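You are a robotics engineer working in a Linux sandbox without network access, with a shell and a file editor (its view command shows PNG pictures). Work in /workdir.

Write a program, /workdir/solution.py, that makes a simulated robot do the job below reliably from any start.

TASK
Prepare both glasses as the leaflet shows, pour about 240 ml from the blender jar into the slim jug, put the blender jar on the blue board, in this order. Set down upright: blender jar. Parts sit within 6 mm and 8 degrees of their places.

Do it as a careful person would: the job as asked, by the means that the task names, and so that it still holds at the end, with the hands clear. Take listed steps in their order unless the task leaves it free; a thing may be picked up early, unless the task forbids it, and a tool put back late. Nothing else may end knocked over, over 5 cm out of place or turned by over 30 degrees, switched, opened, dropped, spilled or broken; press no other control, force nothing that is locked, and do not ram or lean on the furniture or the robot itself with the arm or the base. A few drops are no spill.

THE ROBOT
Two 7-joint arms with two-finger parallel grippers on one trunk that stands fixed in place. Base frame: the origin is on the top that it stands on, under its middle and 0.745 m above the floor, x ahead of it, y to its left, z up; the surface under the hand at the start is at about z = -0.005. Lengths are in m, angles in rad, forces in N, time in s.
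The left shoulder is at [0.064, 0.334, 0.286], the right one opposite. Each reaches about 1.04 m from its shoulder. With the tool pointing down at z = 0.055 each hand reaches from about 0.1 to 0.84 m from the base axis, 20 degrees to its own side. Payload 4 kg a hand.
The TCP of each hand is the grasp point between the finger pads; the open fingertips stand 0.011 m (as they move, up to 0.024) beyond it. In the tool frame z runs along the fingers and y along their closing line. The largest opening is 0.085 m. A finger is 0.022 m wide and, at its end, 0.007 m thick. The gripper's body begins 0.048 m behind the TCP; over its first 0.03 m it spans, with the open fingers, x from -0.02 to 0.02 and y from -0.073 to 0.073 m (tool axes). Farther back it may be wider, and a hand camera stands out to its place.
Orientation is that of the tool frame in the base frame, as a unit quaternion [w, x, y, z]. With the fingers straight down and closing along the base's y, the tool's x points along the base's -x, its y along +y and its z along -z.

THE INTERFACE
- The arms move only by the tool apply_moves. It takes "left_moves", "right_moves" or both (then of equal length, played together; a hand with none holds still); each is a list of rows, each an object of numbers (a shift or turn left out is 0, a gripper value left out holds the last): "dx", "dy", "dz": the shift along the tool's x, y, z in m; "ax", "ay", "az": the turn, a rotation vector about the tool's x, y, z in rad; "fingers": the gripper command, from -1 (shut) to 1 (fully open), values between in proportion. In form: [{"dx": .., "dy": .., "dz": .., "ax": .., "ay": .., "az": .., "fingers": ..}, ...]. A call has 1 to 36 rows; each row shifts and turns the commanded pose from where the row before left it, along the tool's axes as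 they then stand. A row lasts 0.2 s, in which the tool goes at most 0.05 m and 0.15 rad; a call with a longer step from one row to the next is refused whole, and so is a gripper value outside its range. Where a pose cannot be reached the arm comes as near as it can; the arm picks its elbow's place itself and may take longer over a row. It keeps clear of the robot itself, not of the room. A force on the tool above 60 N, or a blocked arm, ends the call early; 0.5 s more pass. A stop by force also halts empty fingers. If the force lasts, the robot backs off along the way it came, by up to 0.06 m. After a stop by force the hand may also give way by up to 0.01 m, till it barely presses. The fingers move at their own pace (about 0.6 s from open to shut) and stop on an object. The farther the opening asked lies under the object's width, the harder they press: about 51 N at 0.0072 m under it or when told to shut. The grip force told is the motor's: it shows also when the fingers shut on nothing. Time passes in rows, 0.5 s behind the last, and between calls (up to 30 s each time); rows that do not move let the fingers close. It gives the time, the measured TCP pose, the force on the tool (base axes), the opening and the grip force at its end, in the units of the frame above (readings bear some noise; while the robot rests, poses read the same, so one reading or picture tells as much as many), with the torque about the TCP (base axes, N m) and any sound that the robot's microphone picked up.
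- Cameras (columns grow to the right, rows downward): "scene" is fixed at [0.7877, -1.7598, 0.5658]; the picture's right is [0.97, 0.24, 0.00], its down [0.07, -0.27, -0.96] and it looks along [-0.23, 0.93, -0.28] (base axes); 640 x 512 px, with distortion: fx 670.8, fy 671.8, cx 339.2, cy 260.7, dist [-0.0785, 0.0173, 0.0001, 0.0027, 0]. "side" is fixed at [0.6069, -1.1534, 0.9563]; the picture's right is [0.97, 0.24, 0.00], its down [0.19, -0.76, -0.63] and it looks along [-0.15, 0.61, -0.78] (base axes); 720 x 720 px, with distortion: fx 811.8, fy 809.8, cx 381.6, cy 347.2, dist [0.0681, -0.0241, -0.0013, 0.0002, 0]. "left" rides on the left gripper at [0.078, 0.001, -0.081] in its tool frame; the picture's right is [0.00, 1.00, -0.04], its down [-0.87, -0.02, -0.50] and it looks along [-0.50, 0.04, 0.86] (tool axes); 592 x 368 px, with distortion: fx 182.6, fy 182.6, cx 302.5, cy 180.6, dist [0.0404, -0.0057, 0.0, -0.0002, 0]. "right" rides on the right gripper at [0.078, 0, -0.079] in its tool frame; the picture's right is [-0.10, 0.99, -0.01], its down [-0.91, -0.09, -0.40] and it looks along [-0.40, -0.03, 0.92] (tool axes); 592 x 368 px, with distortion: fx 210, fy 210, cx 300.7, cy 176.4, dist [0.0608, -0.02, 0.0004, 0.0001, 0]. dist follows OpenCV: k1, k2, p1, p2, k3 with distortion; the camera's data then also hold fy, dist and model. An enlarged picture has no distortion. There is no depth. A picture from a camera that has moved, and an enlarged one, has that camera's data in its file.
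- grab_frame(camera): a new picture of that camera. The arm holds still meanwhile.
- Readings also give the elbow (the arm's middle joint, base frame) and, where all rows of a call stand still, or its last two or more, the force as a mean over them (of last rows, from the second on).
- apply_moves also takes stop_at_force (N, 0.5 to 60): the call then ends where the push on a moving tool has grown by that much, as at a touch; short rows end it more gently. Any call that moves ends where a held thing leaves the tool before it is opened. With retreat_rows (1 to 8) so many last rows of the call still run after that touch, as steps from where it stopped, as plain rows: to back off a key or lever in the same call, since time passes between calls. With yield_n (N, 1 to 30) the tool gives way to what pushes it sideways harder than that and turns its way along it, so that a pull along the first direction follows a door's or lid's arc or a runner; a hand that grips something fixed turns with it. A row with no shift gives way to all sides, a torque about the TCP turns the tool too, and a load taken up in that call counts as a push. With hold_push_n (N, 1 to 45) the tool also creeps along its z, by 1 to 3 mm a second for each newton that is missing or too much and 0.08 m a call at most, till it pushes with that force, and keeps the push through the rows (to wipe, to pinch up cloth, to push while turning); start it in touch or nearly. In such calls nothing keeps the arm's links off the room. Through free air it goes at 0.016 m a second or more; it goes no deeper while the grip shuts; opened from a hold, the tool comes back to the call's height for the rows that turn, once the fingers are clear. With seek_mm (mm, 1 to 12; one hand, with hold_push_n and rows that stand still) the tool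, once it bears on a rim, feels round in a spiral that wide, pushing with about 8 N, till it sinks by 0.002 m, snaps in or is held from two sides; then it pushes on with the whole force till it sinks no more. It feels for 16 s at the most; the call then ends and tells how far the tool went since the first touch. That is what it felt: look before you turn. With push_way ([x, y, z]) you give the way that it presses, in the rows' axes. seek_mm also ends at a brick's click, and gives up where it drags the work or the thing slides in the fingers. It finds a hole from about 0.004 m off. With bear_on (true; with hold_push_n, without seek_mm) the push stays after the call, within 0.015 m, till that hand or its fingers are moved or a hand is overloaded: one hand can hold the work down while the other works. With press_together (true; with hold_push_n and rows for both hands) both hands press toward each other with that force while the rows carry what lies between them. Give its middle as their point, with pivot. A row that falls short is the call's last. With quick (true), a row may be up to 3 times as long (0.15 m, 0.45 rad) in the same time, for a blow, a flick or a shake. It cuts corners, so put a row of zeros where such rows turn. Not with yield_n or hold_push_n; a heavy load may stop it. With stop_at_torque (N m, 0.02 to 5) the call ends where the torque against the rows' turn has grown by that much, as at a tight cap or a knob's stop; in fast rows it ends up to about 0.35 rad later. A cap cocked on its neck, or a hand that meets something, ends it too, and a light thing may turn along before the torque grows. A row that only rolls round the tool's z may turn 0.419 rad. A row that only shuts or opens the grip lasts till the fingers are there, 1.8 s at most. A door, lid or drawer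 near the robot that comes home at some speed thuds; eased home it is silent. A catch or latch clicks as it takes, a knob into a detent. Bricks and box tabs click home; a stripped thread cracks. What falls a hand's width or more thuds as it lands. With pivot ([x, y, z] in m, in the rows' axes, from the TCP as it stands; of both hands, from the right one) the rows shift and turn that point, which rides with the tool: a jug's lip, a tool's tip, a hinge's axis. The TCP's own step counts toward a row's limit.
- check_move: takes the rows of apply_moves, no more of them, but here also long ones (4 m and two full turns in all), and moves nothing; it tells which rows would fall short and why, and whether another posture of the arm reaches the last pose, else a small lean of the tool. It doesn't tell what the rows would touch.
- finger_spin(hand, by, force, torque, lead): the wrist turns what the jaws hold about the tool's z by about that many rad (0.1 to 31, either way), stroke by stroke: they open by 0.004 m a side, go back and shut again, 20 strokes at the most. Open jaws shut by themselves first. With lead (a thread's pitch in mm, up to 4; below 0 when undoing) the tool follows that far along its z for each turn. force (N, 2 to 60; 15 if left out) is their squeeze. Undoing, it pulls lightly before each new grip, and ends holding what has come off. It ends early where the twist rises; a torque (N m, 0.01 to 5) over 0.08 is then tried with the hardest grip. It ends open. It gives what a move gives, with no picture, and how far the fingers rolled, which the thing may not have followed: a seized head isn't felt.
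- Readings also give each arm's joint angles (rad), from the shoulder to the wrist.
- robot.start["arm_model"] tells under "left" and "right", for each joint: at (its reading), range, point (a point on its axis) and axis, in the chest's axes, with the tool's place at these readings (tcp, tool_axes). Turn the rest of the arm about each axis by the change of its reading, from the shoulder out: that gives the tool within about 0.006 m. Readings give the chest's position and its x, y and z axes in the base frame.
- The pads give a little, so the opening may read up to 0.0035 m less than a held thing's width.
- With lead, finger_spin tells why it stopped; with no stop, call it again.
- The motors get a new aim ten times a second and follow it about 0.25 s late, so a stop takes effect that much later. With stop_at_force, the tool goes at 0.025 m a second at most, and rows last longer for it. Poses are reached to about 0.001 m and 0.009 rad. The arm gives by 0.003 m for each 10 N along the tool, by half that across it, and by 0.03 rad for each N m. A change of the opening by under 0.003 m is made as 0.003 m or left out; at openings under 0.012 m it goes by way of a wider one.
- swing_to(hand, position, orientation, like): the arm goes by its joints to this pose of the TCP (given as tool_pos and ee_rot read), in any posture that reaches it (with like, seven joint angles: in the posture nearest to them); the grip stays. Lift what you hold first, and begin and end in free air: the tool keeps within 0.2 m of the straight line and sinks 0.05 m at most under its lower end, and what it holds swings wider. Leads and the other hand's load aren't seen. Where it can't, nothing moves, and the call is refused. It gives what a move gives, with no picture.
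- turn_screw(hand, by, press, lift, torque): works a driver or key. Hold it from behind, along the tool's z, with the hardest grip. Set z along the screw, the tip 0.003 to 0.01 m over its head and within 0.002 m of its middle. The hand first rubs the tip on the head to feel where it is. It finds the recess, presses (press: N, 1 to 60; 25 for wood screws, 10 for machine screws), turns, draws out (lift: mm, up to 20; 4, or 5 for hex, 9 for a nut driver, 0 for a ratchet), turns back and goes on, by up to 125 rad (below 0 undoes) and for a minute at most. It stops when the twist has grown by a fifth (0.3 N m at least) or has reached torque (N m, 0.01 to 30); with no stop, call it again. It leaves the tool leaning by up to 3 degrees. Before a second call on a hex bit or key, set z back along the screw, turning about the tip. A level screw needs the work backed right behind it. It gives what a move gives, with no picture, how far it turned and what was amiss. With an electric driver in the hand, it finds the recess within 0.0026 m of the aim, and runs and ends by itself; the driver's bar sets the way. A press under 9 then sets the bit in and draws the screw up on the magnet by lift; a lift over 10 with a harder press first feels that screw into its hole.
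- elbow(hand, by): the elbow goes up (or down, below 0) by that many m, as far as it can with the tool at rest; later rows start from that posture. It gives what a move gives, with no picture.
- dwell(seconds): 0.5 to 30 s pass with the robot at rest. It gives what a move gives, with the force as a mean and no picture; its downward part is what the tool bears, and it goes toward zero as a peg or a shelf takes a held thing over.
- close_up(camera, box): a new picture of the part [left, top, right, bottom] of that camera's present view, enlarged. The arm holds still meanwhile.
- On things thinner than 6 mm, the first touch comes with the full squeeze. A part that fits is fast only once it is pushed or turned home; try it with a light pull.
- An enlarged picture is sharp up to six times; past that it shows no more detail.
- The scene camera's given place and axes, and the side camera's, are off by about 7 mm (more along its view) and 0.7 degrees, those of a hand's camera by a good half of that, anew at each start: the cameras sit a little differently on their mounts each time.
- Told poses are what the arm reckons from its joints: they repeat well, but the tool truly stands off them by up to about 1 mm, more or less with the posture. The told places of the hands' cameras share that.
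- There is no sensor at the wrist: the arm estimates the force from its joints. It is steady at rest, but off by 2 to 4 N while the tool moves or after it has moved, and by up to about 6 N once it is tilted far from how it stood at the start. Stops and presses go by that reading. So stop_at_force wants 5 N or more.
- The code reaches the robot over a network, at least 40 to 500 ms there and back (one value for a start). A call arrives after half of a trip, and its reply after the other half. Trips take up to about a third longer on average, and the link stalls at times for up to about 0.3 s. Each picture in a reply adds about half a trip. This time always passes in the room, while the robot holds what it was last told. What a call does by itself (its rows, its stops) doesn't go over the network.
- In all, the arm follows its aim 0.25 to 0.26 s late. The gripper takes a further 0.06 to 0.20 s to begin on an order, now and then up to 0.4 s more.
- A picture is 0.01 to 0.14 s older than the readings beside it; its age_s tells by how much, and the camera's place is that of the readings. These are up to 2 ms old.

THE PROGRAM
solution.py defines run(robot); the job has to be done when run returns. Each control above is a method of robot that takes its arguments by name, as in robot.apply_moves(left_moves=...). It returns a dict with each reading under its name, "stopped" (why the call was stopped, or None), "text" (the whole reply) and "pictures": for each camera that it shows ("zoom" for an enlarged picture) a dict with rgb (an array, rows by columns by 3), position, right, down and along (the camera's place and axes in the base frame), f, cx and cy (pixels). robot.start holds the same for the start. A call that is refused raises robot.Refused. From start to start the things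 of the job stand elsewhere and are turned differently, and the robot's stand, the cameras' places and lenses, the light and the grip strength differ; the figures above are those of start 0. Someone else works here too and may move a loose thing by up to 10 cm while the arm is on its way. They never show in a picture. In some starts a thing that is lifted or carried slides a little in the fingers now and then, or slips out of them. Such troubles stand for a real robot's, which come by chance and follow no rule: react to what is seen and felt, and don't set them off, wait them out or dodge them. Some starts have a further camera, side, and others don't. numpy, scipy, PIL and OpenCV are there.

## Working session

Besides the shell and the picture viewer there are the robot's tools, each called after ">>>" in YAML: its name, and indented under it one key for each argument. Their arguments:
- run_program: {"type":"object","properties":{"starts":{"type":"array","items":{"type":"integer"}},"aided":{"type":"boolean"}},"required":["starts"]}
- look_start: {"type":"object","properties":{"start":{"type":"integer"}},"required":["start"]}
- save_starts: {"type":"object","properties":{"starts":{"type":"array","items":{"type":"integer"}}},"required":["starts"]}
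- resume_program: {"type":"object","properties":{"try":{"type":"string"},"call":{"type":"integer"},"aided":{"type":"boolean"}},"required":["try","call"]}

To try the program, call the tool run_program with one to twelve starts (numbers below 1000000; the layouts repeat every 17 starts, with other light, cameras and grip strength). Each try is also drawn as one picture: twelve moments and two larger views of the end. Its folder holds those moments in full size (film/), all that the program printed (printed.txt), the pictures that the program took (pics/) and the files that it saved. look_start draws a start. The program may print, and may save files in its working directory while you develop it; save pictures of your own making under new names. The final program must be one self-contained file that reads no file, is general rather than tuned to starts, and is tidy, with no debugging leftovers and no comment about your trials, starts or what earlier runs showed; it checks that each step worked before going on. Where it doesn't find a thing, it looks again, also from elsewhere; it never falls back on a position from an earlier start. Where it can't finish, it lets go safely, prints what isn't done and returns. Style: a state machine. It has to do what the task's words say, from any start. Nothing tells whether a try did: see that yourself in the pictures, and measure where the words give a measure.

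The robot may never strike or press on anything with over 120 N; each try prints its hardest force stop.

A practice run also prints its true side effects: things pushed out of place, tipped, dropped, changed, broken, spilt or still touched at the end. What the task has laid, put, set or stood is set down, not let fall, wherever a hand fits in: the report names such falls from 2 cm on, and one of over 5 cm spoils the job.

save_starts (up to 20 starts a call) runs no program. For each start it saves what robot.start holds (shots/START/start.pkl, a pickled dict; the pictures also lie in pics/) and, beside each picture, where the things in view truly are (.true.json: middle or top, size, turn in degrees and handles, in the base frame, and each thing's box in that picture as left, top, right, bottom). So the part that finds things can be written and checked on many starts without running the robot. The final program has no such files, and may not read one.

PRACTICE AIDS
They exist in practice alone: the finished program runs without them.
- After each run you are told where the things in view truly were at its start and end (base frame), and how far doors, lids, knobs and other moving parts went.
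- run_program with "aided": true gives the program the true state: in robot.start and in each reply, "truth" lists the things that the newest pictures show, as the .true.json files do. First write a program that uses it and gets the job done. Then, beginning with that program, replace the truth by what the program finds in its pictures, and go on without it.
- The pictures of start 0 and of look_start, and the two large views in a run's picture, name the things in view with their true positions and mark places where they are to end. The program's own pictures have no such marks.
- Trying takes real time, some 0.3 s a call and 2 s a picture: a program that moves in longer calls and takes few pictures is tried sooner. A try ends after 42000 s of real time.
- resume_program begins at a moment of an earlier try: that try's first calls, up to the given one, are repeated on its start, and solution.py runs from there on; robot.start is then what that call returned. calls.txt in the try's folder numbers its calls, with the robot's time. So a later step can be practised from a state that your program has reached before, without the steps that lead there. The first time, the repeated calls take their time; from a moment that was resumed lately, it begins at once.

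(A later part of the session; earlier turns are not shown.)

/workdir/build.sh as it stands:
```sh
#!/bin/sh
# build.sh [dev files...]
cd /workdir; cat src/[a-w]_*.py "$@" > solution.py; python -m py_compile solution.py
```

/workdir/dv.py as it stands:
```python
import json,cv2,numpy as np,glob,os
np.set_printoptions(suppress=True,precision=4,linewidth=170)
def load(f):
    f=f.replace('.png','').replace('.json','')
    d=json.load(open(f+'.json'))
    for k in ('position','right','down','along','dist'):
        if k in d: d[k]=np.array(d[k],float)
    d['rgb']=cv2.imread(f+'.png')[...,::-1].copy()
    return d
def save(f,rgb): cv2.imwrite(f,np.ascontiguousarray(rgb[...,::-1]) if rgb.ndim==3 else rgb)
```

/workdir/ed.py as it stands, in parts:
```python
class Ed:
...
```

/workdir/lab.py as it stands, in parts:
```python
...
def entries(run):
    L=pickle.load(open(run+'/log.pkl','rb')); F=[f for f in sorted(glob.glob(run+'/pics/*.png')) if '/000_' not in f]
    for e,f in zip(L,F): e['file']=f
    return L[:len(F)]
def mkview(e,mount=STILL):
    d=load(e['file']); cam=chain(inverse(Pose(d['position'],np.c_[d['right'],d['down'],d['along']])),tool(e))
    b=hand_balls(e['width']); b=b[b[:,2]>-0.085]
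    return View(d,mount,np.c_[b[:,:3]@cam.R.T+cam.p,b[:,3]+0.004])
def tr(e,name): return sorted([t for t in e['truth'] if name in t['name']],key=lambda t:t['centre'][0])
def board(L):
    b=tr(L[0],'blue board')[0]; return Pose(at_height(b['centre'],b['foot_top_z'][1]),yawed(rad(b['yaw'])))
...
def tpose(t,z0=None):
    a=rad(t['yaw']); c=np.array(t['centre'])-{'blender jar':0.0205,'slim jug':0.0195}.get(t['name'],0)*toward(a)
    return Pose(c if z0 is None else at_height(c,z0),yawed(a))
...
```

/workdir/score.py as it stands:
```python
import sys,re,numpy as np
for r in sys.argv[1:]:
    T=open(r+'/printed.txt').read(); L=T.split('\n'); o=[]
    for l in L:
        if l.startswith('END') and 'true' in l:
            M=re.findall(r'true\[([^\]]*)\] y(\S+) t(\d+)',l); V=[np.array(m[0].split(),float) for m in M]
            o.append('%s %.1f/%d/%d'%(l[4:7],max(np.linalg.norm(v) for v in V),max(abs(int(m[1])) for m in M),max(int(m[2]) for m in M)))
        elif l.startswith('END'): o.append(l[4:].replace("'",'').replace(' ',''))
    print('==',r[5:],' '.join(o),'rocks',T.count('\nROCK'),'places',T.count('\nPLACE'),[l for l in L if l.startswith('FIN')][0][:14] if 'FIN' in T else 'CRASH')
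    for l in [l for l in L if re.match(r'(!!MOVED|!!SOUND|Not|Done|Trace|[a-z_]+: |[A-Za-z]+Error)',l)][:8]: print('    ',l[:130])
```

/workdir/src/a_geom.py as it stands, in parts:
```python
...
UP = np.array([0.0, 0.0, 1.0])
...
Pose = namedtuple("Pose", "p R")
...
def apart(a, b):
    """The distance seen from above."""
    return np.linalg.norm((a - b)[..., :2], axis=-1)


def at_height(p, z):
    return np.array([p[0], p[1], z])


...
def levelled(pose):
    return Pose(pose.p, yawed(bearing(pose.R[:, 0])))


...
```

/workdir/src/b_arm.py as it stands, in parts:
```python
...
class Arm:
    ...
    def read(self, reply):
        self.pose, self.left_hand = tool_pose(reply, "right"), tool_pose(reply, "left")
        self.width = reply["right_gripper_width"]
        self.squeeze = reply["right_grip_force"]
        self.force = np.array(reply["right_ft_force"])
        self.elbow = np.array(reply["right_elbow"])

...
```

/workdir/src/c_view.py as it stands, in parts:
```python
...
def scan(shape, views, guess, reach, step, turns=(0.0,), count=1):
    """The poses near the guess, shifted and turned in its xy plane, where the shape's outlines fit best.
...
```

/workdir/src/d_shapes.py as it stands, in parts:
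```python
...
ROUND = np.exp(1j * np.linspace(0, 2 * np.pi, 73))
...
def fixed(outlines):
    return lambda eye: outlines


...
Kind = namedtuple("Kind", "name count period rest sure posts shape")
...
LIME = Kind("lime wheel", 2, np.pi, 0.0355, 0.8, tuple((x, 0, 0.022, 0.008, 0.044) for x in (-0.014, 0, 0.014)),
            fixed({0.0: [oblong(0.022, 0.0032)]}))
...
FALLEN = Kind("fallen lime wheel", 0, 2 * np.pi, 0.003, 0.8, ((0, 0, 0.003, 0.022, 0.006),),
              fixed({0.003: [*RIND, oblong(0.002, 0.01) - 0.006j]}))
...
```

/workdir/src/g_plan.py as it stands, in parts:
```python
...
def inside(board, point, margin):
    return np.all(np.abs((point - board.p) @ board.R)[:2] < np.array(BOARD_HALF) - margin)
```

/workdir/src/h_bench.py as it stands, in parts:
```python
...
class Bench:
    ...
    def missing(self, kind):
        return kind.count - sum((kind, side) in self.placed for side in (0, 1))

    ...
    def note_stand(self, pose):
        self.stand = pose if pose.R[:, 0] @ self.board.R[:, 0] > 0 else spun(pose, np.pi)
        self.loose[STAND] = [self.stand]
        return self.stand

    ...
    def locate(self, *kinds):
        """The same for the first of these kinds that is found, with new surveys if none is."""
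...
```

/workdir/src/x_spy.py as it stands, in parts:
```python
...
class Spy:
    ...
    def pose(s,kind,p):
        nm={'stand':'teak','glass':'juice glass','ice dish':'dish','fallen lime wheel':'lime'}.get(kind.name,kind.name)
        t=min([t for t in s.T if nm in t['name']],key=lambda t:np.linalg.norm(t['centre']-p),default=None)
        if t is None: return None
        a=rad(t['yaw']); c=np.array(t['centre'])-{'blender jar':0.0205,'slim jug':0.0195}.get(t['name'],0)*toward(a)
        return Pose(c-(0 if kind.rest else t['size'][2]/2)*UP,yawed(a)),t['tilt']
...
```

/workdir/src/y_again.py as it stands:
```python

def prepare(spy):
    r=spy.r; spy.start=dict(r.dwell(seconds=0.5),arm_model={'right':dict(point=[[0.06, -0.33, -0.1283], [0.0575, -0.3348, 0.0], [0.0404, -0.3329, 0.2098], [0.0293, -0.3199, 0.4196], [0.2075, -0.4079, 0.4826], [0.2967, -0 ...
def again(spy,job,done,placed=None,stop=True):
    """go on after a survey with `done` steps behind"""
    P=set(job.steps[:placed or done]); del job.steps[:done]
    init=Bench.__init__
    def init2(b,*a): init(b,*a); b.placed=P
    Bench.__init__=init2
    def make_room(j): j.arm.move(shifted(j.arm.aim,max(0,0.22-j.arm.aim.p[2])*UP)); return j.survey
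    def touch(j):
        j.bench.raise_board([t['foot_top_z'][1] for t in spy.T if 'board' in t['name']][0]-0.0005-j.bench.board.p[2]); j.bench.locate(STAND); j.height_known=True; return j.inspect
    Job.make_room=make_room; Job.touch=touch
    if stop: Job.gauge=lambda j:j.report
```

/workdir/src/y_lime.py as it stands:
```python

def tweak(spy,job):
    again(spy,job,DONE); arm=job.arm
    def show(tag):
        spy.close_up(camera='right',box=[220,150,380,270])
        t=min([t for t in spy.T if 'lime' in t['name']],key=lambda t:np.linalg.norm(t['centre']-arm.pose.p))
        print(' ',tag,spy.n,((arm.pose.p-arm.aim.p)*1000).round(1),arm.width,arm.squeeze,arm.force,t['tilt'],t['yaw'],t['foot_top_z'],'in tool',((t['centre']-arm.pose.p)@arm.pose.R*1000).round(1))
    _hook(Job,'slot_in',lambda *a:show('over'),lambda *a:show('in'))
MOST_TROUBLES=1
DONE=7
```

```bash
cd /workdir && cat > t39.py <<'EOF'
from lab import *
SH={'top':fixed({0.039:[0.031*ROUND]}),'wide':fixed({0.039:[0.0295*ROUND,0.0315*ROUND]})}
for run in sorted(glob.glob('runs/041_*')+glob.glob('runs/027_*')):
    L=entries(run); S=[e for e in L if e['tag']=='survey' and e['kw'].get('camera')=='right'][1:9]
    m=Pose(*L[-1]['mount']); V=[mkview(e,m) for e in S]; B=board(S[-1:]); c=tr(S[-1],'steel cup')[0]
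    taken=[tpose(t).p for n in ('blender','slim','saucer','juice glass') for t in tr(S[-1],n)]
    o=[]
    for n,sh in SH.items():
        M=[x for x in scan(sh,V,B,0.42,0.002,[0.0],16) if inside(B,x.pose.p,-0.03) and min(apart(np.array(taken),x.pose.p))>0.03][:3]; o.append(n+' '+' '.join('%.2f@%.0f'%(s,1000*apart(p.p,np.array(c['centre']))) for p,s in M))
    print(run[5:],c['size'],*o,sep=' | ')
EOF
python t39.py
```

```text
027_start10 | [0.064, 0.064, 0.04] | top 0.58@2 0.55@243 0.48@364 | wide 0.53@2 0.51@242 0.46@364
027_start12 | [0.061, 0.061, 0.039] | top 0.68@1 0.51@338 0.48@221 | wide 0.59@1 0.49@339 0.46@221
027_start23 | [0.062, 0.062, 0.04] | top 0.67@2 0.48@542 0.47@333 | wide 0.58@2 0.46@534 0.45@332
027_start26 | [0.062, 0.062, 0.04] | top 0.77@2 0.51@347 0.50@339 | wide 0.69@1 0.50@347 0.48@339
027_start7 | [0.059, 0.059, 0.039] | top 0.58@1 0.45@365 0.44@245 | wide 0.55@1 0.43@364 0.42@246
027_start8 | [0.06, 0.06, 0.043] | top 0.72@1 0.50@343 0.47@375 | wide 0.64@1 0.48@344 0.44@118
041_start204 | [0.066, 0.066, 0.04] | top 0.71@2 0.52@348 0.51@232 | wide 0.63@1 0.50@348 0.48@232
041_start205 | [0.062, 0.062, 0.04] | top 0.78@1 0.48@362 0.47@242 | wide 0.71@1 0.46@367 0.45@242
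041_start206 | [0.065, 0.065, 0.037] | top 0.64@2 0.51@368 0.50@355 | wide 0.61@1 0.49@368 0.48@355
041_start207 | [0.06, 0.06, 0.04] | top 0.61@1 0.54@228 0.50@393 | wide 0.53@1 0.50@229 0.47@393
041_start208 | [0.066, 0.066, 0.04] | top 0.61@3 0.58@335 0.52@341 | wide 0.55@334 0.52@3 0.50@341
041_start209 | [0.058, 0.058, 0.039] | top 0.50@229 0.48@345 0.46@342 | wide 0.49@230 0.47@346 0.45@341
041_start210 | [0.062, 0.062, 0.04] | top 0.77@1 0.50@403 0.49@394 | wide 0.72@1 0.46@394 0.46@403
041_start211 | [0.059, 0.059, 0.039] | top 0.53@383 0.50@368 0.47@244 | wide 0.48@383 0.47@368 0.47@244
```

```bash
cd /workdir && cat > tmp/e1.py <<'EOF'
from ed import Ed
with Ed('d_shapes.py') as e:
    e("""RIND = [""", """CUP = Kind("lime cup", 1, 0, 0.0, None, ((0, 0, 0.04, 0.036, 0.04),), None)
RIND = [""")
with Ed('h_bench.py') as e:
    e("""        self.loose = {}
        self.note_stand(""", """        cup, self.loose = self.loose.get(CUP, []), {}
        self.note_stand(""")
    e("""2 * (self.surveys > 1)]
""", """2 * (self.surveys > 1)]
        # The cup stands between the two lime wheels, as long as both sit on its rim.
        self.loose[CUP] = [Pose((a.p + b.p) / 2 - LIME.rest * UP, a.R) for a, b in combinations(self.loose[LIME][:2], 2)
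                           if self.missing(LIME) == 2 and apart(a.p, b.p) < 0.08] or cup
""")
    e("0.05 * way) for way", "0.07 * way) for way")
with Ed('i_job.py') as e:
    e("""        self.bench.loose[FALLEN] = []
""", """        lime, self.bench.loose[FALLEN] = Pose(at_height(lime.p, self.bench.board.p[2] + FALLEN.rest), lime.R), []
""")
    e("arm, lime = self.arm, self.bench.locate(FALLEN)", "arm, lime = self.arm, levelled(self.bench.locate(FALLEN))")
EOF
PYTHONPATH=. python tmp/e1.py && sed -i 's/^DONE=7/DONE=6/' src/y_lime.py && ./build.sh src/x_spy.py src/y_again.py src/y_lime.py
```

```text
(no output)
```

>>> resume_program:
  try: "029_start103"
  call: 216
  aided: true

```text
start 103: the program ran to its end; ended at 862 s after 120 calls; force stops 0; side effects: none; picture: runs/045_start103/film.png
truly, at the start (base frame, m): teak glass stand middle [0.483, -0.57, 0.01], turned -54.0 degrees; steel glass saucer middle [0.313, -0.577, 0.011], turned 139.0 degrees; juice glass middle [0.387, -0.373, 0.041], turned -11.0 degrees; big ice cube middle [0.445, -0.728, 0.021], turned 89.0 degrees; lime wheel middle [0.248, -0.37, 0.038], turned -138.0 degrees; steel glass saucer middle [0.212, -0.485, 0.011], turned 163.0 degrees; juice glass middle [0.579, -0.767, 0.041], turned 159.0 degrees; big ice cube middle [0.389, -0.723, 0.021], turned -156.0 degrees; lime wheel middle [0.292, -0.331, 0.038], turned -138.0 degrees; blender jar middle [0.685, -0.66, 0.059], turned 82.0 degrees; slim jug middle [0.59, -0.529, 0.07], turned 148.0 degrees; blue board middle [0.452, -0.577, -0.004], turned -48.0 degrees; basket middle [0.443, 0.07, 0.005], turned 131.0 degrees; napkin middle [0.284, -0.069, 0.005], its own corners [[0.299, -0.122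, -0.009], [0.209, -0.076, 0.013], [0.227, -0.078, 0.004], [0.377, -0.075, -0.009]], 29% lying open
truly, at the end (base frame, m): teak glass stand middle [0.483, -0.57, 0.01], turned -54.0 degrees; steel glass saucer middle [0.519, -0.618, 0.023], turned 103.0 degrees; juice glass middle [0.446, -0.517, 0.057], turned -24.0 degrees; big ice cube middle [0.52, -0.619, 0.037], turned -54.0 degrees; lime wheel middle [0.551, -0.632, 0.092], turned 156.0 degrees; steel glass saucer middle [0.447, -0.519, 0.023], turned 143.0 degrees; juice glass middle [0.519, -0.618, 0.057], turned -152.0 degrees; big ice cube middle [0.446, -0.517, 0.037], turned -51.0 degrees; lime wheel middle [0.443, -0.482, 0.092], turned 96.0 degrees; blender jar middle [0.685, -0.66, 0.059], turned 82.0 degrees; slim jug middle [0.59, -0.529, 0.07], turned 148.0 degrees; blue board middle [0.453, -0.577, -0.004], turned -48.0 degrees; oval ice dish middle [0.417, -0.73, 0.008], turned -175.0 degrees; mango sweet middle [0.806, -0.592, 0.034], turned 133.0 degrees; juice leaflet middle [0.691, -0.344, 0.123], turned -47.0 degrees; small steel cup middle [0.27, -0.35, 0.022], turned -48.0 degrees
truly, parts that move: yellow sweet box right front ear turns from 90 (shut) to 0 (open) degrees: -0 at the start, -0 to -0 on the way, -0 at the end
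```

```bash
cd /workdir && head -90 runs/045_start103/printed.txt | cut -c1-150
```

```text
SURVEY 1 t546 lime wheel0
   20 z0 -0.0000 by -0.0070 [0.002]
   20 survey stand:1 blender jar:2 ice dish:4 slim jug:3 lime wheel:5 lime wheel:16 ice cube:2 glass:1 saucer:1 glass:3 ice cube:1 saucer:2
   20 z0 0.0015 by 0.0015 [0.002]
   22 fit stand 0.84 [-1.  1.] -1 true[ 2.3 -0.8  0.5] y-0 t0
   24 fit glass 1.32 [0.3 0.8] 0 true[ 0.8 -0.1  0. ] y-0 t0
FETCH 24 t605 lime wheel0
   26 fit lime wheel 1.65 [1.8 3.5] -89 true[ 0.2 -1.   1. ] y-0 t0
   26 strain 0.46
   28 fit lime wheel 1.46 [-0.4  1.5] -1 true[ 0.2 -0.5  1. ] y1 t0
   30 grasp b-30 s0 f0 w 0.0059 44.4 F [ 0.4 -0.9  1.6] true[-0.5 -0.1  1.1] y1 t1 j3 -0.9
PLACE 30 t622 lime wheel0
   32 carry b-30 s0 f0 w 0.0059 45.4 F [ 0.8  1.5 -1.3] true[-0.   0.4  0.7] y-0 t0 j3 -0.6
  over 33 [-0.7 -0.5  0.3] 0.0059 45.4 [ 0.8  1.5 -1.3] 0 96.0 [0.113, 0.158] in tool [-0.3  0.4 32.3]
   35 slot_in b-30 s0 f0 w 0.0059 44.3 F [ 0.8 -0.4 -0.6] true[-0.5  0.5  1. ] y-0 t0 j3 -0.6
  in 36 [-0.5  1.  -0. ] 0.0059 44.3 [ 0.8 -0.4 -0.6] 0 96.0 [0.069, 0.115] in tool [-0.1  0.5 31.8]
   40 fit glass 1.23 [-0.9  1.3] 0 true[ 0.6 -0.8  0. ] y-0 t0
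   40 fit lime wheel 1.18 [0.4 0. ] -0 true[-1.2 -0.3  0. ] y0 t0
   44 fit glass 1.30 [-0.2  0.5] 0 true[ 0.6 -0.4  0. ] y0 t0
FETCH 44 t660 lime wheel1
   46 fit lime wheel 0.57 [-18.1  -6.9] 81 true[  4.8  -1.3 -32. ] y86 t90
   54 fit fallen lime wheel 1.29 [-0.1 -0.2] -10 true[ 2.3 -0.7  0.4] y-0 t90
SHIFT_FALLEN 54 t690 lime wheel1
   57 fit fallen lime wheel 1.26 [1.4 0.7] -1 true[ 0.9 -1.4  0.5] y1 t90
   59 grasp b0 s0 f0 w 0.0436 17.2 F [ 1.1  0.5 -1.1] true[ 2.6 -1.4 -0.2] y-1 t90 j3 -0.1
   61 carry b0 s0 f0 w 0.0436 17.8 F [ 0.4 -0.3 -0.8] true[ 1.2  0.2 -0.4] y0 t88 j3 0.5
   62 short 4.1
   62 lower b0 s0 f0 w 0.0436 17.6 F [ 0.  -1.4  1.2] true[ 1.3 -0.3  0.4] y0 t88 j3 0.5
SCOOP 64 t725 lime wheel1
   74 fit fallen lime wheel 1.21 [ 1.  -0.4] -2 true[-1.   1.1 -2.4] y1 t90
   81 short 3.9
   81 lower b0 s0 f0 w 0.0059 44.7 F [ 0.5 -1.8  0.7] true[ 1.  -0.9 -0.9] y-0 t1 j3 0.6
FETCH 83 t774 lime wheel1
   85 fit lime wheel 1.29 [0.4 1.6] -0 true[ 0.9 -2.   0. ] y-0 t0
   85 strain 0.18
   87 fit lime wheel 1.26 [-1.4  1.6] -1 true[0.5 0.3 0. ] y1 t0
   89 grasp b-5 s0 f0 w 0.0059 44.8 F [ 1.1 -1.1 -0.2] true[-0.8  0.6  0.1] y0 t1 j3 0.0
PLACE 89 t791 lime wheel1
   91 carry b-5 s0 f0 w 0.0059 45.4 F [ 0.3  1.1 -0.6] true[-1.1  0.8  0.1] y0 t0 j3 -0.1
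  over 92 [-0.8  0.6 -0.1] 0.0059 45.4 [ 0.3  1.1 -0.6] 0 156.0 [0.111, 0.157] in tool [ 1.1  0.8 32.7]
   94 slot_in b-5 s0 f0 w 0.0059 44.6 F [1.3 0.6 2.2] true[-0.9  0.6  0.3] y0 t0 j3 -0.1
  in 95 [-0.7  0.4  0.7] 0.0059 44.6 [1.3 0.6 2.2] 0 156.0 [0.069, 0.115] in tool [ 0.9  0.6 32.5]
   101 fit glass 1.24 [0.1 0.6] 0 true[ 0.2 -0.5  0. ] y0 t0
   101 fit lime wheel 1.40 [ 0.6 -0.2] 0 true[-0.7 -0.2  0. ] y-0 t0
   105 fit glass 1.19 [-1.1  1.4] 0 true[ 0.8 -0.9  0. ] y-0 t0
   105 fit lime wheel 1.21 [0.5 0.1] 0 true[-1.5 -0.5  0. ] y-0 t0
   109 fit glass 1.25 [0.1 0.6] 0 true[ 0.3 -0.5  0. ] y0 t0
   109 fit lime wheel 1.43 [ 0.5 -0.3] 0 true[-0.6 -0.1  0. ] y-0 t0
   113 fit glass 1.17 [-1.   1.3] 0 true[ 0.7 -0.8  0. ] y-0 t0
   113 fit ice cube 0.82 [-0.8 -0.1] 3 true[ 1.5 -0.8  0.5] y0 t0
   117 fit glass 1.23 [0.1 0.6] 0 true[ 0.2 -0.5  0. ] y0 t0
   117 fit ice cube 0.82 [ 1.3 -0. ] -1 true[ 0.3 -0.2  0.5] y1 t0
Not done: the jug is seen to hold 0 ml instead of 240; the blender jar is not seen to stand on the board
END saucer true[-0.4  0.9  0. ] y0 t0 true[-2.   0.9  0. ] y-0 t0
END glass true[-2.6  1.2 -0.5] y-0 t0 true[-2.   0.9 -0.5] y0 t0
END ice cube true[-2.6  1.2 -0. ] y3 t0 true[-0.6  1.1 -0. ] y0 t0
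END lime wheel true[ 3.  -0.4 -0.5] y0 t0 true[-1.4  2.  -0.5] y0 t0
END [('jug', 0, 0.07), ('jar', 0, 0.059)]
FIN 117 861.1 23.852262982
                                                                                                                                                      
```

```bash
cd /workdir && python - <<'EOF'
import re,glob,numpy as np
T=[];F=[]
for f in glob.glob('runs/0[234]*/printed.txt'):
    for m in re.finditer(r'\d fit lime wheel (\S+) .*true\[([^\]]*)\] y\S+ t(\d+)',open(f).read()):
        e=np.array(m[2].split(),float); (T if np.linalg.norm(e[:2])<3 and int(m[3])<10 else F).append(float(m[1]))
print(len(T),sorted(T)[:12],len(F),sorted(F)[-12:])
EOF
./build.sh src/x_spy.py
```

```text
182 [0.33, 0.42, 0.61, 1.11, 1.15, 1.18, 1.18, 1.2, 1.21, 1.21, 1.21, 1.21] 141 [1.5, 1.54, 1.55, 1.58, 1.58, 1.61, 1.62, 1.63, 1.64, 1.66, 1.68, 1.74]
```

>>> run_program:
  starts: [212,213,214,215,216,217,218,219,220]
  aided: true

```text
start 212: the program ran to its end; ended at 594 s after 269 calls; force stops 0; side effects: none; picture: runs/046_start212/film.png
truly, at the start (base frame, m): teak glass stand middle [0.461, -0.58, 0.016], turned -54.0 degrees; steel glass saucer middle [0.319, -0.628, 0.017], turned 149.0 degrees; juice glass middle [0.381, -0.38, 0.047], turned 123.0 degrees; big ice cube middle [0.388, -0.738, 0.027], turned 9.0 degrees; lime wheel middle [0.234, -0.393, 0.046], turned -138.0 degrees; steel glass saucer middle [0.183, -0.52, 0.017], turned 50.0 degrees; juice glass middle [0.534, -0.771, 0.047], turned 29.0 degrees; big ice cube middle [0.44, -0.744, 0.027], turned 71.0 degrees; lime wheel middle [0.277, -0.355, 0.046], turned -138.0 degrees; blender jar middle [0.67, -0.703, 0.064], turned -48.0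 degrees; slim jug middle [0.571, -0.537, 0.076], turned 148.0 degrees; blue board middle [0.436, -0.601, 0.002], turned -48.0 degrees; basket middle [0.415, 0.041, 0.011], turned 132.0 degrees; napkin middle [0.259, -0.1, 0.01], its own corners [[0.274, -0.152, -0.004], [0.183, -0.108, 0.019], [0.202, -0.109, 0.01], [0.352, -0.104, -0.004]], 29% lying open; small steel cup middle [0.256, -0.374, 0.029], turned -48.0 degrees
truly, at the end (base frame, m): teak glass stand middle [0.461, -0.58, 0.016], turned -54.0 degrees; steel glass saucer middle [0.497, -0.63, 0.029], turned 113.0 degrees; juice glass middle [0.424, -0.526, 0.063], turned 106.0 degrees; big ice cube middle [0.425, -0.526, 0.043], turned -49.0 degrees; lime wheel middle [0.422, -0.491, 0.098], turned 96.0 degrees; steel glass saucer middle [0.424, -0.529, 0.029], turned 14.0 degrees; juice glass middle [0.497, -0.63, 0.063], turned 68.0 degrees; big ice cube middle [0.496, -0.629, 0.043], turned -54.0 degrees; lime wheel middle [0.529, -0.643, 0.098], turned 156.0 degrees; blender jar middle [0.627, -0.699, 0.064], turned -140.0 degrees; slim jug middle [0.571, -0.537, 0.076], turned 148.0 degrees; blue board middle [0.436, -0.601, 0.002], turned -48.0 degrees; oval ice dish middle [0.414, -0.736, 0.014], turned -20.0 degrees; small steel cup middle [0.254, -0.375, 0.029], turned -48.0 degrees; juice leaflet middle [0.642, -0.347, 0.128], turned -53.0 degrees; coffee filter leaflet middle [0.223, 0.385, 0.128], turned -48.0 degrees
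truly, parts that move: yellow sweet box right front ear turns from 90 (shut) to 0 (open) degrees: -0 at the start, -0 to -0 on the way, -0 at the end; yellow sweet box inner wall turns from 90 (shut) to 0 (open) degrees: 0 at the start, 0 to 0 on the way, 0 at the end; yellow sweet box wall top turns from 90 (shut) to 0 (open) degrees: -0 at the start, -0 to -0 on the way, -0 at the end

start 213: the program ran to its end; ended at 713 s after 273 calls; force stops 0; side effects: none; picture: runs/046_start213/film.png
truly, at the start (base frame, m): teak glass stand middle [0.488, -0.59, 0.013], turned -48.0 degrees; steel glass saucer middle [0.327, -0.635, 0.014], turned 25.0 degrees; juice glass middle [0.404, -0.382, 0.044], turned -14.0 degrees; big ice cube middle [0.453, -0.716, 0.024], turned 11.0 degrees; lime wheel middle [0.268, -0.398, 0.041], turned -138.0 degrees; steel glass saucer middle [0.264, -0.502, 0.014], turned 71.0 degrees; juice glass middle [0.561, -0.807, 0.044], turned 117.0 degrees; big ice cube middle [0.402, -0.709, 0.024], turned -16.0 degrees; lime wheel middle [0.31, -0.359, 0.041], turned -138.0 degrees; blender jar middle [0.699, -0.675, 0.062], turned -95.0 degrees; slim jug middle [0.623, -0.546, 0.073], turned 164.0 degrees; blue board middle [0.473, -0.603, -0.001], turned -48.0 degrees; basket middle [0.423, 0.053, 0.008], turned 134.0 degrees; napkin middle [0.272, -0.094, 0.008], its own corners [[0.289, -0.146, -0.007], [0.196, -0.105, 0.016], [0.215, -0.106, 0.007], [0.365, -0.095, -0.007]], 29% lying open; small steel cup middle [0.289, -0.378, 0.025], turned -48.0 degrees
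truly, at the end (base frame, m): teak glass stand middle [0.489, -0.588, 0.013], turned -47.0 degrees; steel glass saucer middle [0.531, -0.633, 0.026], turned 39.0 degrees; juice glass middle [0.446, -0.539, 0.06], turned -46.0 degrees; big ice cube middle [0.533, -0.633, 0.04], turned -48.0 degrees; lime wheel middle [0.44, -0.505, 0.095], turned 103.0 degrees; steel glass saucer middle [0.446, -0.542, 0.026], turned 57.0 degrees; juice glass middle [0.532, -0.631, 0.06], turned -168.0 degrees; big ice cube middle [0.445, -0.537, 0.04], turned -46.0 degrees; lime wheel middle [0.565, -0.641, 0.095], turned -17.0 degrees; blender jar middle [0.661, -0.723, 0.062], turned -160.0 degrees; slim jug middle [0.623, -0.546, 0.073], turned 164.0 degrees; blue board middle [0.473, -0.603, -0.001], turned -48.0 degrees; oval ice dish middle [0.427, -0.721, 0.011], turned 158.0 degrees; small steel cup middle [0.289, -0.378, 0.025], turned -48.0 degrees; juice leaflet middle [0.672, -0.339, 0.126], turned -49.0 degrees; coffee filter leaflet middle [0.218, 0.389, 0.126], turned -46.0 degrees
truly, parts that move: yellow sweet box right front ear turns from 90 (shut) to 0 (open) degrees: -0 at the start, -0 to -0 on the way, -0 at the end; yellow sweet box inner wall turns from 90 (shut) to 0 (open) degrees: 0 at the start, 0 to 0 on the way, 0 at the end

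start 214: the program ran to its end; ended at 773 s after 268 calls; force stops 0; side effects: none; picture: runs/046_start214/film.png
truly, at the start (base frame, m): teak glass stand middle [0.462, -0.615, 0.018], turned -40.0 degrees; steel glass saucer middle [0.292, -0.64, 0.019], turned -112.0 degrees; juice glass middle [0.412, -0.42, 0.049], turned -83.0 degrees; big ice cube middle [0.395, -0.731, 0.029], turned -160.0 degrees; lime wheel middle [0.25, -0.402, 0.045], turned -140.0 degrees; steel glass saucer middle [0.211, -0.545, 0.019], turned -30.0 degrees; juice glass middle [0.573, -0.795, 0.049], turned -66.0 degrees; big ice cube middle [0.386, -0.792, 0.029], turned 95.0 degrees; lime wheel middle [0.297, -0.362, 0.045], turned -140.0 degrees; blender jar middle [0.674, -0.711, 0.067], turned -22.0 degrees; slim jug middle [0.581, -0.565, 0.078], turned -90.0 degrees; blue board middle [0.449, -0.613, 0.004], turned -50.0 degrees; basket middle [0.445, 0.029, 0.013], turned 130.0 degrees; napkin middle [0.284, -0.108, 0.013], its own corners [[0.298, -0.161, -0.002], [0.208, -0.114, 0.021], [0.227, -0.116, 0.012], [0.377, -0.115, -0.002]], 29% lying open
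truly, at the end (base frame, m): teak glass stand middle [0.463, -0.612, 0.018], turned -41.0 degrees; steel glass saucer middle [0.51, -0.653, 0.031], turned -103.0 degrees; juice glass middle [0.416, -0.572, 0.065], turned -120.0 degrees; big ice cube middle [0.417, -0.572, 0.045], turned -42.0 degrees; lime wheel middle [0.407, -0.538, 0.1], turned 109.0 degrees; steel glass saucer middle [0.417, -0.571, 0.031], turned -37.0 degrees; juice glass middle [0.512, -0.652, 0.065], turned -28.0 degrees; big ice cube middle [0.51, -0.653, 0.045], turned -41.0 degrees; lime wheel middle [0.546, -0.66, 0.1], turned -12.0 degrees; blender jar middle [0.426, -0.415, 0.067], turned 98.0 degrees; slim jug middle [0.581, -0.565, 0.078], turned -90.0 degrees; blue board middle [0.449, -0.613, 0.004], turned -50.0 degrees; oval ice dish middle [0.397, -0.768, 0.016], turned -90.0 degrees; small steel cup middle [0.274, -0.382, 0.03], turned -50.0 degrees; juice leaflet middle [0.65, -0.365, 0.131], turned -49.0 degrees; coffee filter leaflet middle [0.261, 0.378, 0.131], turned -50.0 degrees
truly, parts that move: yellow sweet box right front ear turns from 90 (shut) to 0 (open) degrees: -0 at the start, -0 to -0 on the way, -0 at the end; yellow sweet box inner wall turns from 90 (shut) to 0 (open) degrees: 0 at the start, 0 to 0 on the way, 0 at the end

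start 215: the program ran to its end; ended at 844 s after 317 calls; force stops 0; side effects: none; picture: runs/046_start215/film.png
truly, at the start (base frame, m): teak glass stand middle [0.491, -0.535, 0.02], turned -48.0 degrees; steel glass saucer middle [0.324, -0.579, 0.021], turned -15.0 degrees; juice glass middle [0.402, -0.359, 0.051], turned -160.0 degrees; big ice cube middle [0.402, -0.668, 0.031], turned 18.0 degrees; lime wheel middle [0.259, -0.342, 0.049], turned -135.0 degrees; steel glass saucer middle [0.234, -0.445, 0.021], turned 14.0 degrees; juice glass middle [0.57, -0.726, 0.051], turned -75.0 degrees; big ice cube middle [0.453, -0.693, 0.031], turned 46.0 degrees; lime wheel middle [0.304, -0.298, 0.049], turned -135.0 degrees; blender jar middle [0.708, -0.606, 0.068], turned -71.0 degrees; slim jug middle [0.619, -0.488, 0.08], turned 119.0 degrees; blue board middle [0.475, -0.537, 0.006], turned -45.0 degrees; napkin middle [0.289, -0.065, 0.015], its own corners [[0.307, -0.117, 0.0], [0.214, -0.077, 0.023], [0.232, -0.078, 0.014], [0.382, -0.065, 0.0]], 29% lying open; basket middle [0.438, 0.084, 0.015], turned 135.0 degrees; juice leaflet middle [0.685, -0.261, 0.132], turned -33.0 degrees
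truly, at the end (base frame, m): teak glass stand middle [0.461, -0.535, 0.02], turned -48.0 degrees; steel glass saucer middle [0.502, -0.58, 0.033], turned -2.0 degrees; juice glass middle [0.42, -0.488, 0.067], turned -162.0 degrees; big ice cube middle [0.418, -0.49, 0.047], turned -45.0 degrees; lime wheel middle [0.415, -0.453, 0.102], turned 102.0 degrees; steel glass saucer middle [0.418, -0.49, 0.033], turned -2.0 degrees; juice glass middle [0.505, -0.581, 0.067], turned -81.0 degrees; big ice cube middle [0.507, -0.582, 0.047], turned -52.0 degrees; lime wheel middle [0.538, -0.593, 0.102], turned 163.0 degrees; blender jar middle [0.634, -0.661, 0.068], turned -141.0 degrees; slim jug middle [0.619, -0.488, 0.08], turned 119.0 degrees; blue board middle [0.475, -0.537, 0.006], turned -45.0 degrees; oval ice dish middle [0.429, -0.681, 0.018], turned -26.0 degrees; small steel cup middle [0.281, -0.321, 0.033], turned -45.0 degrees; juice leaflet middle [0.685, -0.261, 0.132], turned -33.0 degrees; napkin middle [0.289, -0.065, 0.015], its own corners [[0.307, -0.117, 0.0], [0.214, -0.077, 0.023], [0.232, -0.078, 0.014], [0.382, -0.065, 0.0]], 29% lying open
truly, parts that move: yellow sweet box right front ear turns from 90 (shut) to 0 (open) degrees: -0 at the start, -0 to -0 on the way, -0 at the end; yellow sweet box inner wall turns from 90 (shut) to 0 (open) degrees: 0 at the start, 0 to 0 on the way, 0 at the end

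start 216: the program ran to its end; ended at 1937 s after 760 calls; force stops 0; side effects: none; picture: runs/046_start216/film.png
truly, at the start (base frame, m): teak glass stand middle [0.466, -0.558, 0.017], turned -54.0 degrees; steel glass saucer middle [0.329, -0.613, 0.018], turned -71.0 degrees; juice glass middle [0.387, -0.371, 0.048], turned -174.0 degrees; big ice cube middle [0.382, -0.752, 0.028], turned 15.0 degrees; lime wheel middle [0.25, -0.375, 0.043], turned -139.0 degrees; steel glass saucer middle [0.217, -0.498, 0.018], turned 100.0 degrees; juice glass middle [0.557, -0.769, 0.048], turned 60.0 degrees; big ice cube middle [0.408, -0.683, 0.028], turned -49.0 degrees; lime wheel middle [0.294, -0.337, 0.043], turned -139.0 degrees; blender jar middle [0.67, -0.687, 0.065], turned -109.0 degrees; slim jug middle [0.599, -0.53, 0.077], turned 179.0 degrees; blue board middle [0.45, -0.586, 0.003], turned -49.0 degrees; small steel cup middle [0.272, -0.356, 0.028], turned -49.0 degrees; basket middle [0.438, 0.057, 0.012], turned 131.0 degrees; napkin middle [0.279, -0.082, 0.012], its own corners [[0.294, -0.135, -0.003], [0.204, -0.089, 0.02], [0.222, -0.091, 0.011], [0.372, -0.088, -0.003]], 29% lying open
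truly, at the end (base frame, m): teak glass stand middle [0.466, -0.558, 0.017], turned -54.0 degrees; steel glass saucer middle [0.502, -0.609, 0.03], turned -79.0 degrees; juice glass middle [0.429, -0.506, 0.064], turned 151.0 degrees; big ice cube middle [0.498, -0.606, 0.044], turned 26.0 degrees; lime wheel middle [0.425, -0.471, 0.099], turned 97.0 degrees; steel glass saucer middle [0.429, -0.508, 0.03], turned 65.0 degrees; juice glass middle [0.501, -0.606, 0.064], turned -175.0 degrees; big ice cube middle [0.432, -0.505, 0.044], turned -54.0 degrees; lime wheel middle [0.522, -0.579, 0.099], turned -124.0 degrees; blender jar middle [0.67, -0.687, 0.065], turned -109.0 degrees; slim jug middle [0.599, -0.53, 0.077], turned 179.0 degrees; blue board middle [0.45, -0.586, 0.003], turned -49.0 degrees; oval ice dish middle [0.392, -0.717, 0.015], turned 73.0 degrees; small steel cup middle [0.272, -0.356, 0.028], turned -49.0 degrees; juice leaflet middle [0.675, -0.333, 0.129], turned -40.0 degrees; coffee filter leaflet middle [0.251, 0.404, 0.129], turned -49.0 degrees
truly, parts that move: yellow sweet box right front ear turns from 90 (shut) to 0 (open) degrees: -0 at the start, -0 to -0 on the way, -0 at the end; yellow sweet box right side turns from 90 (shut) to 0 (open) degrees: 0 at the start, 0 to 0 on the way, 0 at the end

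start 217: the program ran to its end; ended at 703 s after 266 calls; force stops 0; side effects: none; picture: runs/046_start217/film.png
truly, at the start (base frame, m): teak glass stand middle [0.44, -0.56, 0.015], turned -61.0 degrees; steel glass saucer middle [0.286, -0.611, 0.016], turned -9.0 degrees; juice glass middle [0.38, -0.378, 0.047], turned 97.0 degrees; big ice cube middle [0.392, -0.736, 0.026], turned 23.0 degrees; lime wheel middle [0.231, -0.367, 0.042], turned -143.0 degrees; steel glass saucer middle [0.188, -0.472, 0.016], turned 40.0 degrees; juice glass middle [0.482, -0.778, 0.047], turned 178.0 degrees; big ice cube middle [0.323, -0.757, 0.026], turned 56.0 degrees; lime wheel middle [0.281, -0.33, 0.042], turned -143.0 degrees; blender jar middle [0.641, -0.684, 0.064], turned -21.0 degrees; slim jug middle [0.566, -0.558, 0.075], turned -63.0 degrees; blue board middle [0.418, -0.589, 0.001], turned -53.0 degrees; napkin middle [0.286, -0.093, 0.01], its own corners [[0.298, -0.147, -0.004], [0.21, -0.097, 0.019], [0.229, -0.1, 0.009], [0.379, -0.103, -0.004]], 29% lying open; basket middle [0.45, 0.039, 0.01], turned 128.0 degrees
truly, at the end (base frame, m): teak glass stand middle [0.44, -0.561, 0.015], turned -61.0 degrees; steel glass saucer middle [0.47, -0.616, 0.028], turned -35.0 degrees; juice glass middle [0.411, -0.504, 0.063], turned 59.0 degrees; big ice cube middle [0.472, -0.616, 0.042], turned -61.0 degrees; lime wheel middle [0.412, -0.47, 0.097], turned 89.0 degrees; steel glass saucer middle [0.41, -0.507, 0.028], turned 2.0 degrees; juice glass middle [0.471, -0.613, 0.063], turned -144.0 degrees; big ice cube middle [0.409, -0.503, 0.042], turned -60.0 degrees; lime wheel middle [0.501, -0.632, 0.097], turned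 149.0 degrees; blender jar middle [0.409, -0.353, 0.064], turned 100.0 degrees; slim jug middle [0.566, -0.558, 0.075], turned -63.0 degrees; blue board middle [0.418, -0.589, 0.001], turned -53.0 degrees; oval ice dish middle [0.357, -0.75, 0.013], turned -167.0 degrees; small steel cup middle [0.256, -0.348, 0.027], turned -53.0 degrees; juice leaflet middle [0.681, -0.375, 0.128], turned -51.0 degrees; napkin middle [0.286, -0.093, 0.01], its own corners [[0.298, -0.147, -0.004], [0.21, -0.097, 0.019], [0.229, -0.1, 0.009], [0.379, -0.103, -0.004]], 29% lying open
truly, parts that move: yellow sweet box right front ear turns from 90 (shut) to 0 (open) degrees: -0 at the start, -0 to -0 on the way, -0 at the end

start 218: the program ran to its end; ended at 856 s after 327 calls; force stops 0; side effects: none; picture: runs/046_start218/film.png
truly, at the start (base frame, m): teak glass stand middle [0.441, -0.569, 0.017], turned -57.0 degrees; steel glass saucer middle [0.298, -0.586, 0.018], turned -122.0 degrees; juice glass middle [0.382, -0.35, 0.048], turned 58.0 degrees; big ice cube middle [0.38, -0.732, 0.028], turned -107.0 degrees; lime wheel middle [0.231, -0.349, 0.044], turned -141.0 degrees; steel glass saucer middle [0.217, -0.464, 0.018], turned 75.0 degrees; juice glass middle [0.531, -0.746, 0.048], turned 65.0 degrees; big ice cube middle [0.341, -0.694, 0.028], turned 166.0 degrees; lime wheel middle [0.28, -0.309, 0.044], turned -141.0 degrees; blender jar middle [0.666, -0.669, 0.066], turned -132.0 degrees; slim jug middle [0.559, -0.518, 0.077], turned -96.0 degrees; blue board middle [0.427, -0.564, 0.003], turned -51.0 degrees; napkin middle [0.271, -0.055, 0.012], its own corners [[0.284, -0.108, -0.002], [0.195, -0.06, 0.02],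 [0.214, -0.062, 0.011], [0.364, -0.064, -0.002]], 29% lying open; basket middle [0.434, 0.079, 0.012], turned 129.0 degrees
truly, at the end (base frame, m): teak glass stand middle [0.467, -0.555, 0.017], turned -57.0 degrees; steel glass saucer middle [0.5, -0.608, 0.03], turned -144.0 degrees; juice glass middle [0.434, -0.5, 0.064], turned -22.0 degrees; big ice cube middle [0.501, -0.608, 0.044], turned -57.0 degrees; lime wheel middle [0.433, -0.466, 0.099], turned 93.0 degrees; steel glass saucer middle [0.434, -0.503, 0.03], turned -22.0 degrees; juice glass middle [0.502, -0.606, 0.064], turned 74.0 degrees; big ice cube middle [0.436, -0.503, 0.044], turned -57.0 degrees; lime wheel middle [0.532, -0.623, 0.099], turned 152.0 degrees; blender jar middle [0.39, -0.343, 0.066], turned 101.0 degrees; slim jug middle [0.559, -0.518, 0.077], turned -96.0 degrees; blue board middle [0.427, -0.564, 0.003], turned -51.0 degrees; oval ice dish middle [0.364, -0.708, 0.015], turned 149.0 degrees; small steel cup middle [0.256, -0.329, 0.029], turned -51.0 degrees; juice leaflet middle [0.625, -0.312, 0.13], turned -48.0 degrees; napkin middle [0.271, -0.055, 0.012], its own corners [[0.284, -0.108, -0.002], [0.195, -0.06, 0.02], [0.214, -0.062, 0.011], [0.364, -0.064, -0.002]], 29% lying open
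truly, parts that move: yellow sweet box right front ear turns from 90 (shut) to 0 (open) degrees: -0 at the start, -0 to -0 on the way, -0 at the end; yellow sweet box inner wall turns from 90 (shut) to 0 (open) degrees: 0 at the start, 0 to 0 on the way, 0 at the end

start 219: the program ran to its end; ended at 730 s after 253 calls; force stops 0; side effects: none; picture: runs/046_start219/film.png
truly, at the start (base frame, m): teak glass stand middle [0.499, -0.56, 0.01], turned -44.0 degrees; steel glass saucer middle [0.358, -0.611, 0.011], turned 178.0 degrees; juice glass middle [0.439, -0.374, 0.041], turned 60.0 degrees; big ice cube middle [0.47, -0.744, 0.021], turned -142.0 degrees; lime wheel middle [0.283, -0.373, 0.038], turned -135.0 degrees; steel glass saucer middle [0.244, -0.484, 0.011], turned -127.0 degrees; juice glass middle [0.595, -0.735, 0.041], turned -144.0 degrees; big ice cube middle [0.418, -0.698, 0.021], turned -54.0 degrees; lime wheel middle [0.323, -0.334, 0.038], turned -135.0 degrees; blender jar middle [0.73, -0.633, 0.059], turned 41.0 degrees; slim jug middle [0.638, -0.518, 0.07], turned 137.0 degrees; blue board middle [0.496, -0.57, -0.004], turned -45.0 degrees; napkin middle [0.293, -0.084, 0.005], its own corners [[0.312, -0.135, -0.009], [0.219, -0.097, 0.013], [0.237, -0.097, 0.004], [0.387, -0.082, -0.009]], 29% lying open; basket middle [0.44, 0.068, 0.005], turned 136.0 degrees; juice leaflet middle [0.663, -0.28, 0.123], turned -48.0 degrees
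truly, at the end (base frame, m): teak glass stand middle [0.499, -0.56, 0.01], turned -44.0 degrees; steel glass saucer middle [0.544, -0.603, 0.023], turned -167.0 degrees; juice glass middle [0.455, -0.515, 0.057], turned 50.0 degrees; big ice cube middle [0.543, -0.603, 0.037], turned -44.0 degrees; lime wheel middle [0.446, -0.481, 0.092], turned 105.0 degrees; steel glass saucer middle [0.455, -0.515, 0.023], turned -138.0 degrees; juice glass middle [0.542, -0.604, 0.057], turned -84.0 degrees; big ice cube middle [0.457, -0.515, 0.037], turned -44.0 degrees; lime wheel middle [0.576, -0.612, 0.092], turned -14.0 degrees; blender jar middle [0.67, -0.669, 0.059], turned -139.0 degrees; slim jug middle [0.638, -0.518, 0.07], turned 137.0 degrees; blue board middle [0.496, -0.57, -0.004], turned -45.0 degrees; oval ice dish middle [0.449, -0.717, 0.008], turned 138.0 degrees; small steel cup middle [0.302, -0.353, 0.022], turned -45.0 degrees; juice leaflet middle [0.663, -0.28, 0.123], turned -48.0 degrees; coffee filter leaflet middle [0.224, 0.398, 0.123], turned -44.0 degrees
truly, parts that move: yellow sweet box right front ear turns from 90 (shut) to 0 (open) degrees: -0 at the start, -0 to -0 on the way, -0 at the end; yellow sweet box inner wall turns from 90 (shut) to 0 (open) degrees: 0 at the start, 0 to 0 on the way, 0 at the end

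start 220: the program ran to its end; ended at 545 s after 226 calls; force stops 0; side effects: none; picture: runs/046_start220/film.png
truly, at the start (base frame, m): teak glass stand middle [0.479, -0.588, 0.018], turned -46.0 degrees; steel glass saucer middle [0.317, -0.626, 0.019], turned -61.0 degrees; juice glass middle [0.397, -0.388, 0.049], turned 89.0 degrees; big ice cube middle [0.384, -0.744, 0.029], turned -103.0 degrees; lime wheel middle [0.251, -0.405, 0.044], turned -136.0 degrees; steel glass saucer middle [0.214, -0.534, 0.019], turned -78.0 degrees; juice glass middle [0.579, -0.806, 0.049], turned 140.0 degrees; big ice cube middle [0.437, -0.753, 0.029], turned -28.0 degrees; lime wheel middle [0.294, -0.363, 0.044], turned -136.0 degrees; blender jar middle [0.692, -0.683, 0.066], turned -109.0 degrees; slim jug middle [0.61, -0.545, 0.078], turned -176.0 degrees; blue board middle [0.464, -0.602, 0.004], turned -46.0 degrees; small steel cup middle [0.273, -0.384, 0.029], turned -46.0 degrees; juice leaflet middle [0.689, -0.38, 0.13], turned -47.0 degrees
truly, at the end (base frame, m): teak glass stand middle [0.479, -0.588, 0.018], turned -46.0 degrees; steel glass saucer middle [0.522, -0.633, 0.031], turned -77.0 degrees; juice glass middle [0.435, -0.543, 0.065], turned 59.0 degrees; big ice cube middle [0.438, -0.543, 0.045], turned -46.0 degrees; lime wheel middle [0.427, -0.509, 0.1], turned 104.0 degrees; steel glass saucer middle [0.436, -0.543, 0.031], turned -94.0 degrees; juice glass middle [0.523, -0.634, 0.065], turned -146.0 degrees; big ice cube middle [0.526, -0.635, 0.045], turned -46.0 degrees; lime wheel middle [0.557, -0.642, 0.1], turned -16.0 degrees; blender jar middle [0.641, -0.706, 0.066], turned -140.0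 degrees; slim jug middle [0.61, -0.544, 0.078], turned -176.0 degrees; blue board middle [0.464, -0.602, 0.004], turned -46.0 degrees; oval ice dish middle [0.414, -0.742, 0.016], turned -13.0 degrees; small steel cup middle [0.273, -0.384, 0.029], turned -46.0 degrees; juice leaflet middle [0.689, -0.38, 0.13], turned -47.0 degrees
truly, parts that move: yellow sweet box right front ear turns from 90 (shut) to 0 (open) degrees: -0 at the start, -0 to -0 on the way, -0 at the end; yellow sweet box inner wall turns from 90 (shut) to 0 (open) degrees: 0 at the start, 0 to 0 on the way, 0 at the end
```

```bash
cd /workdir; python score.py runs/046_* | cut -c1-200 | head -70
```

```text
== 046_start212 sau 1.0/0/0 gla 3.9/0/0 ice 3.8/5/0 lim 4.2/0/0 [(jar,0,0.064),(jug,0,0.076)] rocks 1 places 8 FIN 269 594.1 
     Done; the jug holds about 246 ml.
== 046_start213 sau 1.0/0/0 gla 3.8/0/0 ice 5.9/1/0 lim 3.8/0/0 [(jug,0,0.073),(jar,0,0.062)] rocks 2 places 8 FIN 273 712.5 
     Done; the jug holds about 243 ml.
== 046_start214 sau 0.9/0/0 gla 2.4/0/0 ice 1.0/1/0 lim 2.2/1/0 [(jar,0,0.067),(jug,0,0.078)] rocks 2 places 8 FIN 268 772.5 
     Done; the jug holds about 228 ml.
== 046_start215 sau 1.8/0/0 gla 2.5/0/0 ice 4.6/4/0 lim 3.3/1/0 [(jar,0,0.068),(jug,0,0.08)] rocks 3 places 8 FIN 317 844.0 
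     touch: the stand is not felt where it is seen
     Done; the jug holds about 249 ml.
== 046_start216 sau 1.0/0/0 gla 2.6/0/0 ice 5.0/80/0 lim 45.1/80/0 [(jar,0,0.065),(jug,0,0.077)] rocks 2 places 9 FIN 760 1936.9
     place: stopped in row 4 (right hand): the held thing left the tool; the commanded pose is now the measured one
     inspect: the lime wheel has not stayed in its place
     fetch: no lime wheel is found
     fetch: the lime wheel is not where it was
     fetch: no lime wheel is found
     Not done: the right lime wheel is not in its place; the right ice cube is not in its place; the left lime wheel is not in its plac
== 046_start217 sau 0.7/0/0 gla 3.0/0/0 ice 3.9/1/0 lim 2.3/0/0 [(jar,0,0.064),(jug,0,0.075)] rocks 2 places 8 FIN 266 702.7 
     Done; the jug holds about 242 ml.
== 046_start218 sau 1.3/0/0 gla 3.2/0/0 ice 2.7/0/0 lim 2.7/1/0 [(jar,0,0.066),(jug,0,0.077)] rocks 3 places 9 FIN 327 855.9 
     touch: the stand is not felt where it is seen
     Done; the jug holds about 245 ml.
== 046_start219 sau 2.0/0/0 gla 2.1/0/0 ice 3.2/0/0 lim 2.7/1/0 [(jar,0,0.059),(jug,0,0.07)] rocks 0 places 8 FIN 253 729.5 
     Done; the jug holds about 240 ml.
== 046_start220 sau 0.4/0/0 gla 1.8/0/0 ice 4.7/0/0 lim 1.4/0/0 [(jug,0,0.078),(jar,0,0.066)] rocks 0 places 8 FIN 226 544.8 
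     Done; the jug holds about 245 ml.
```

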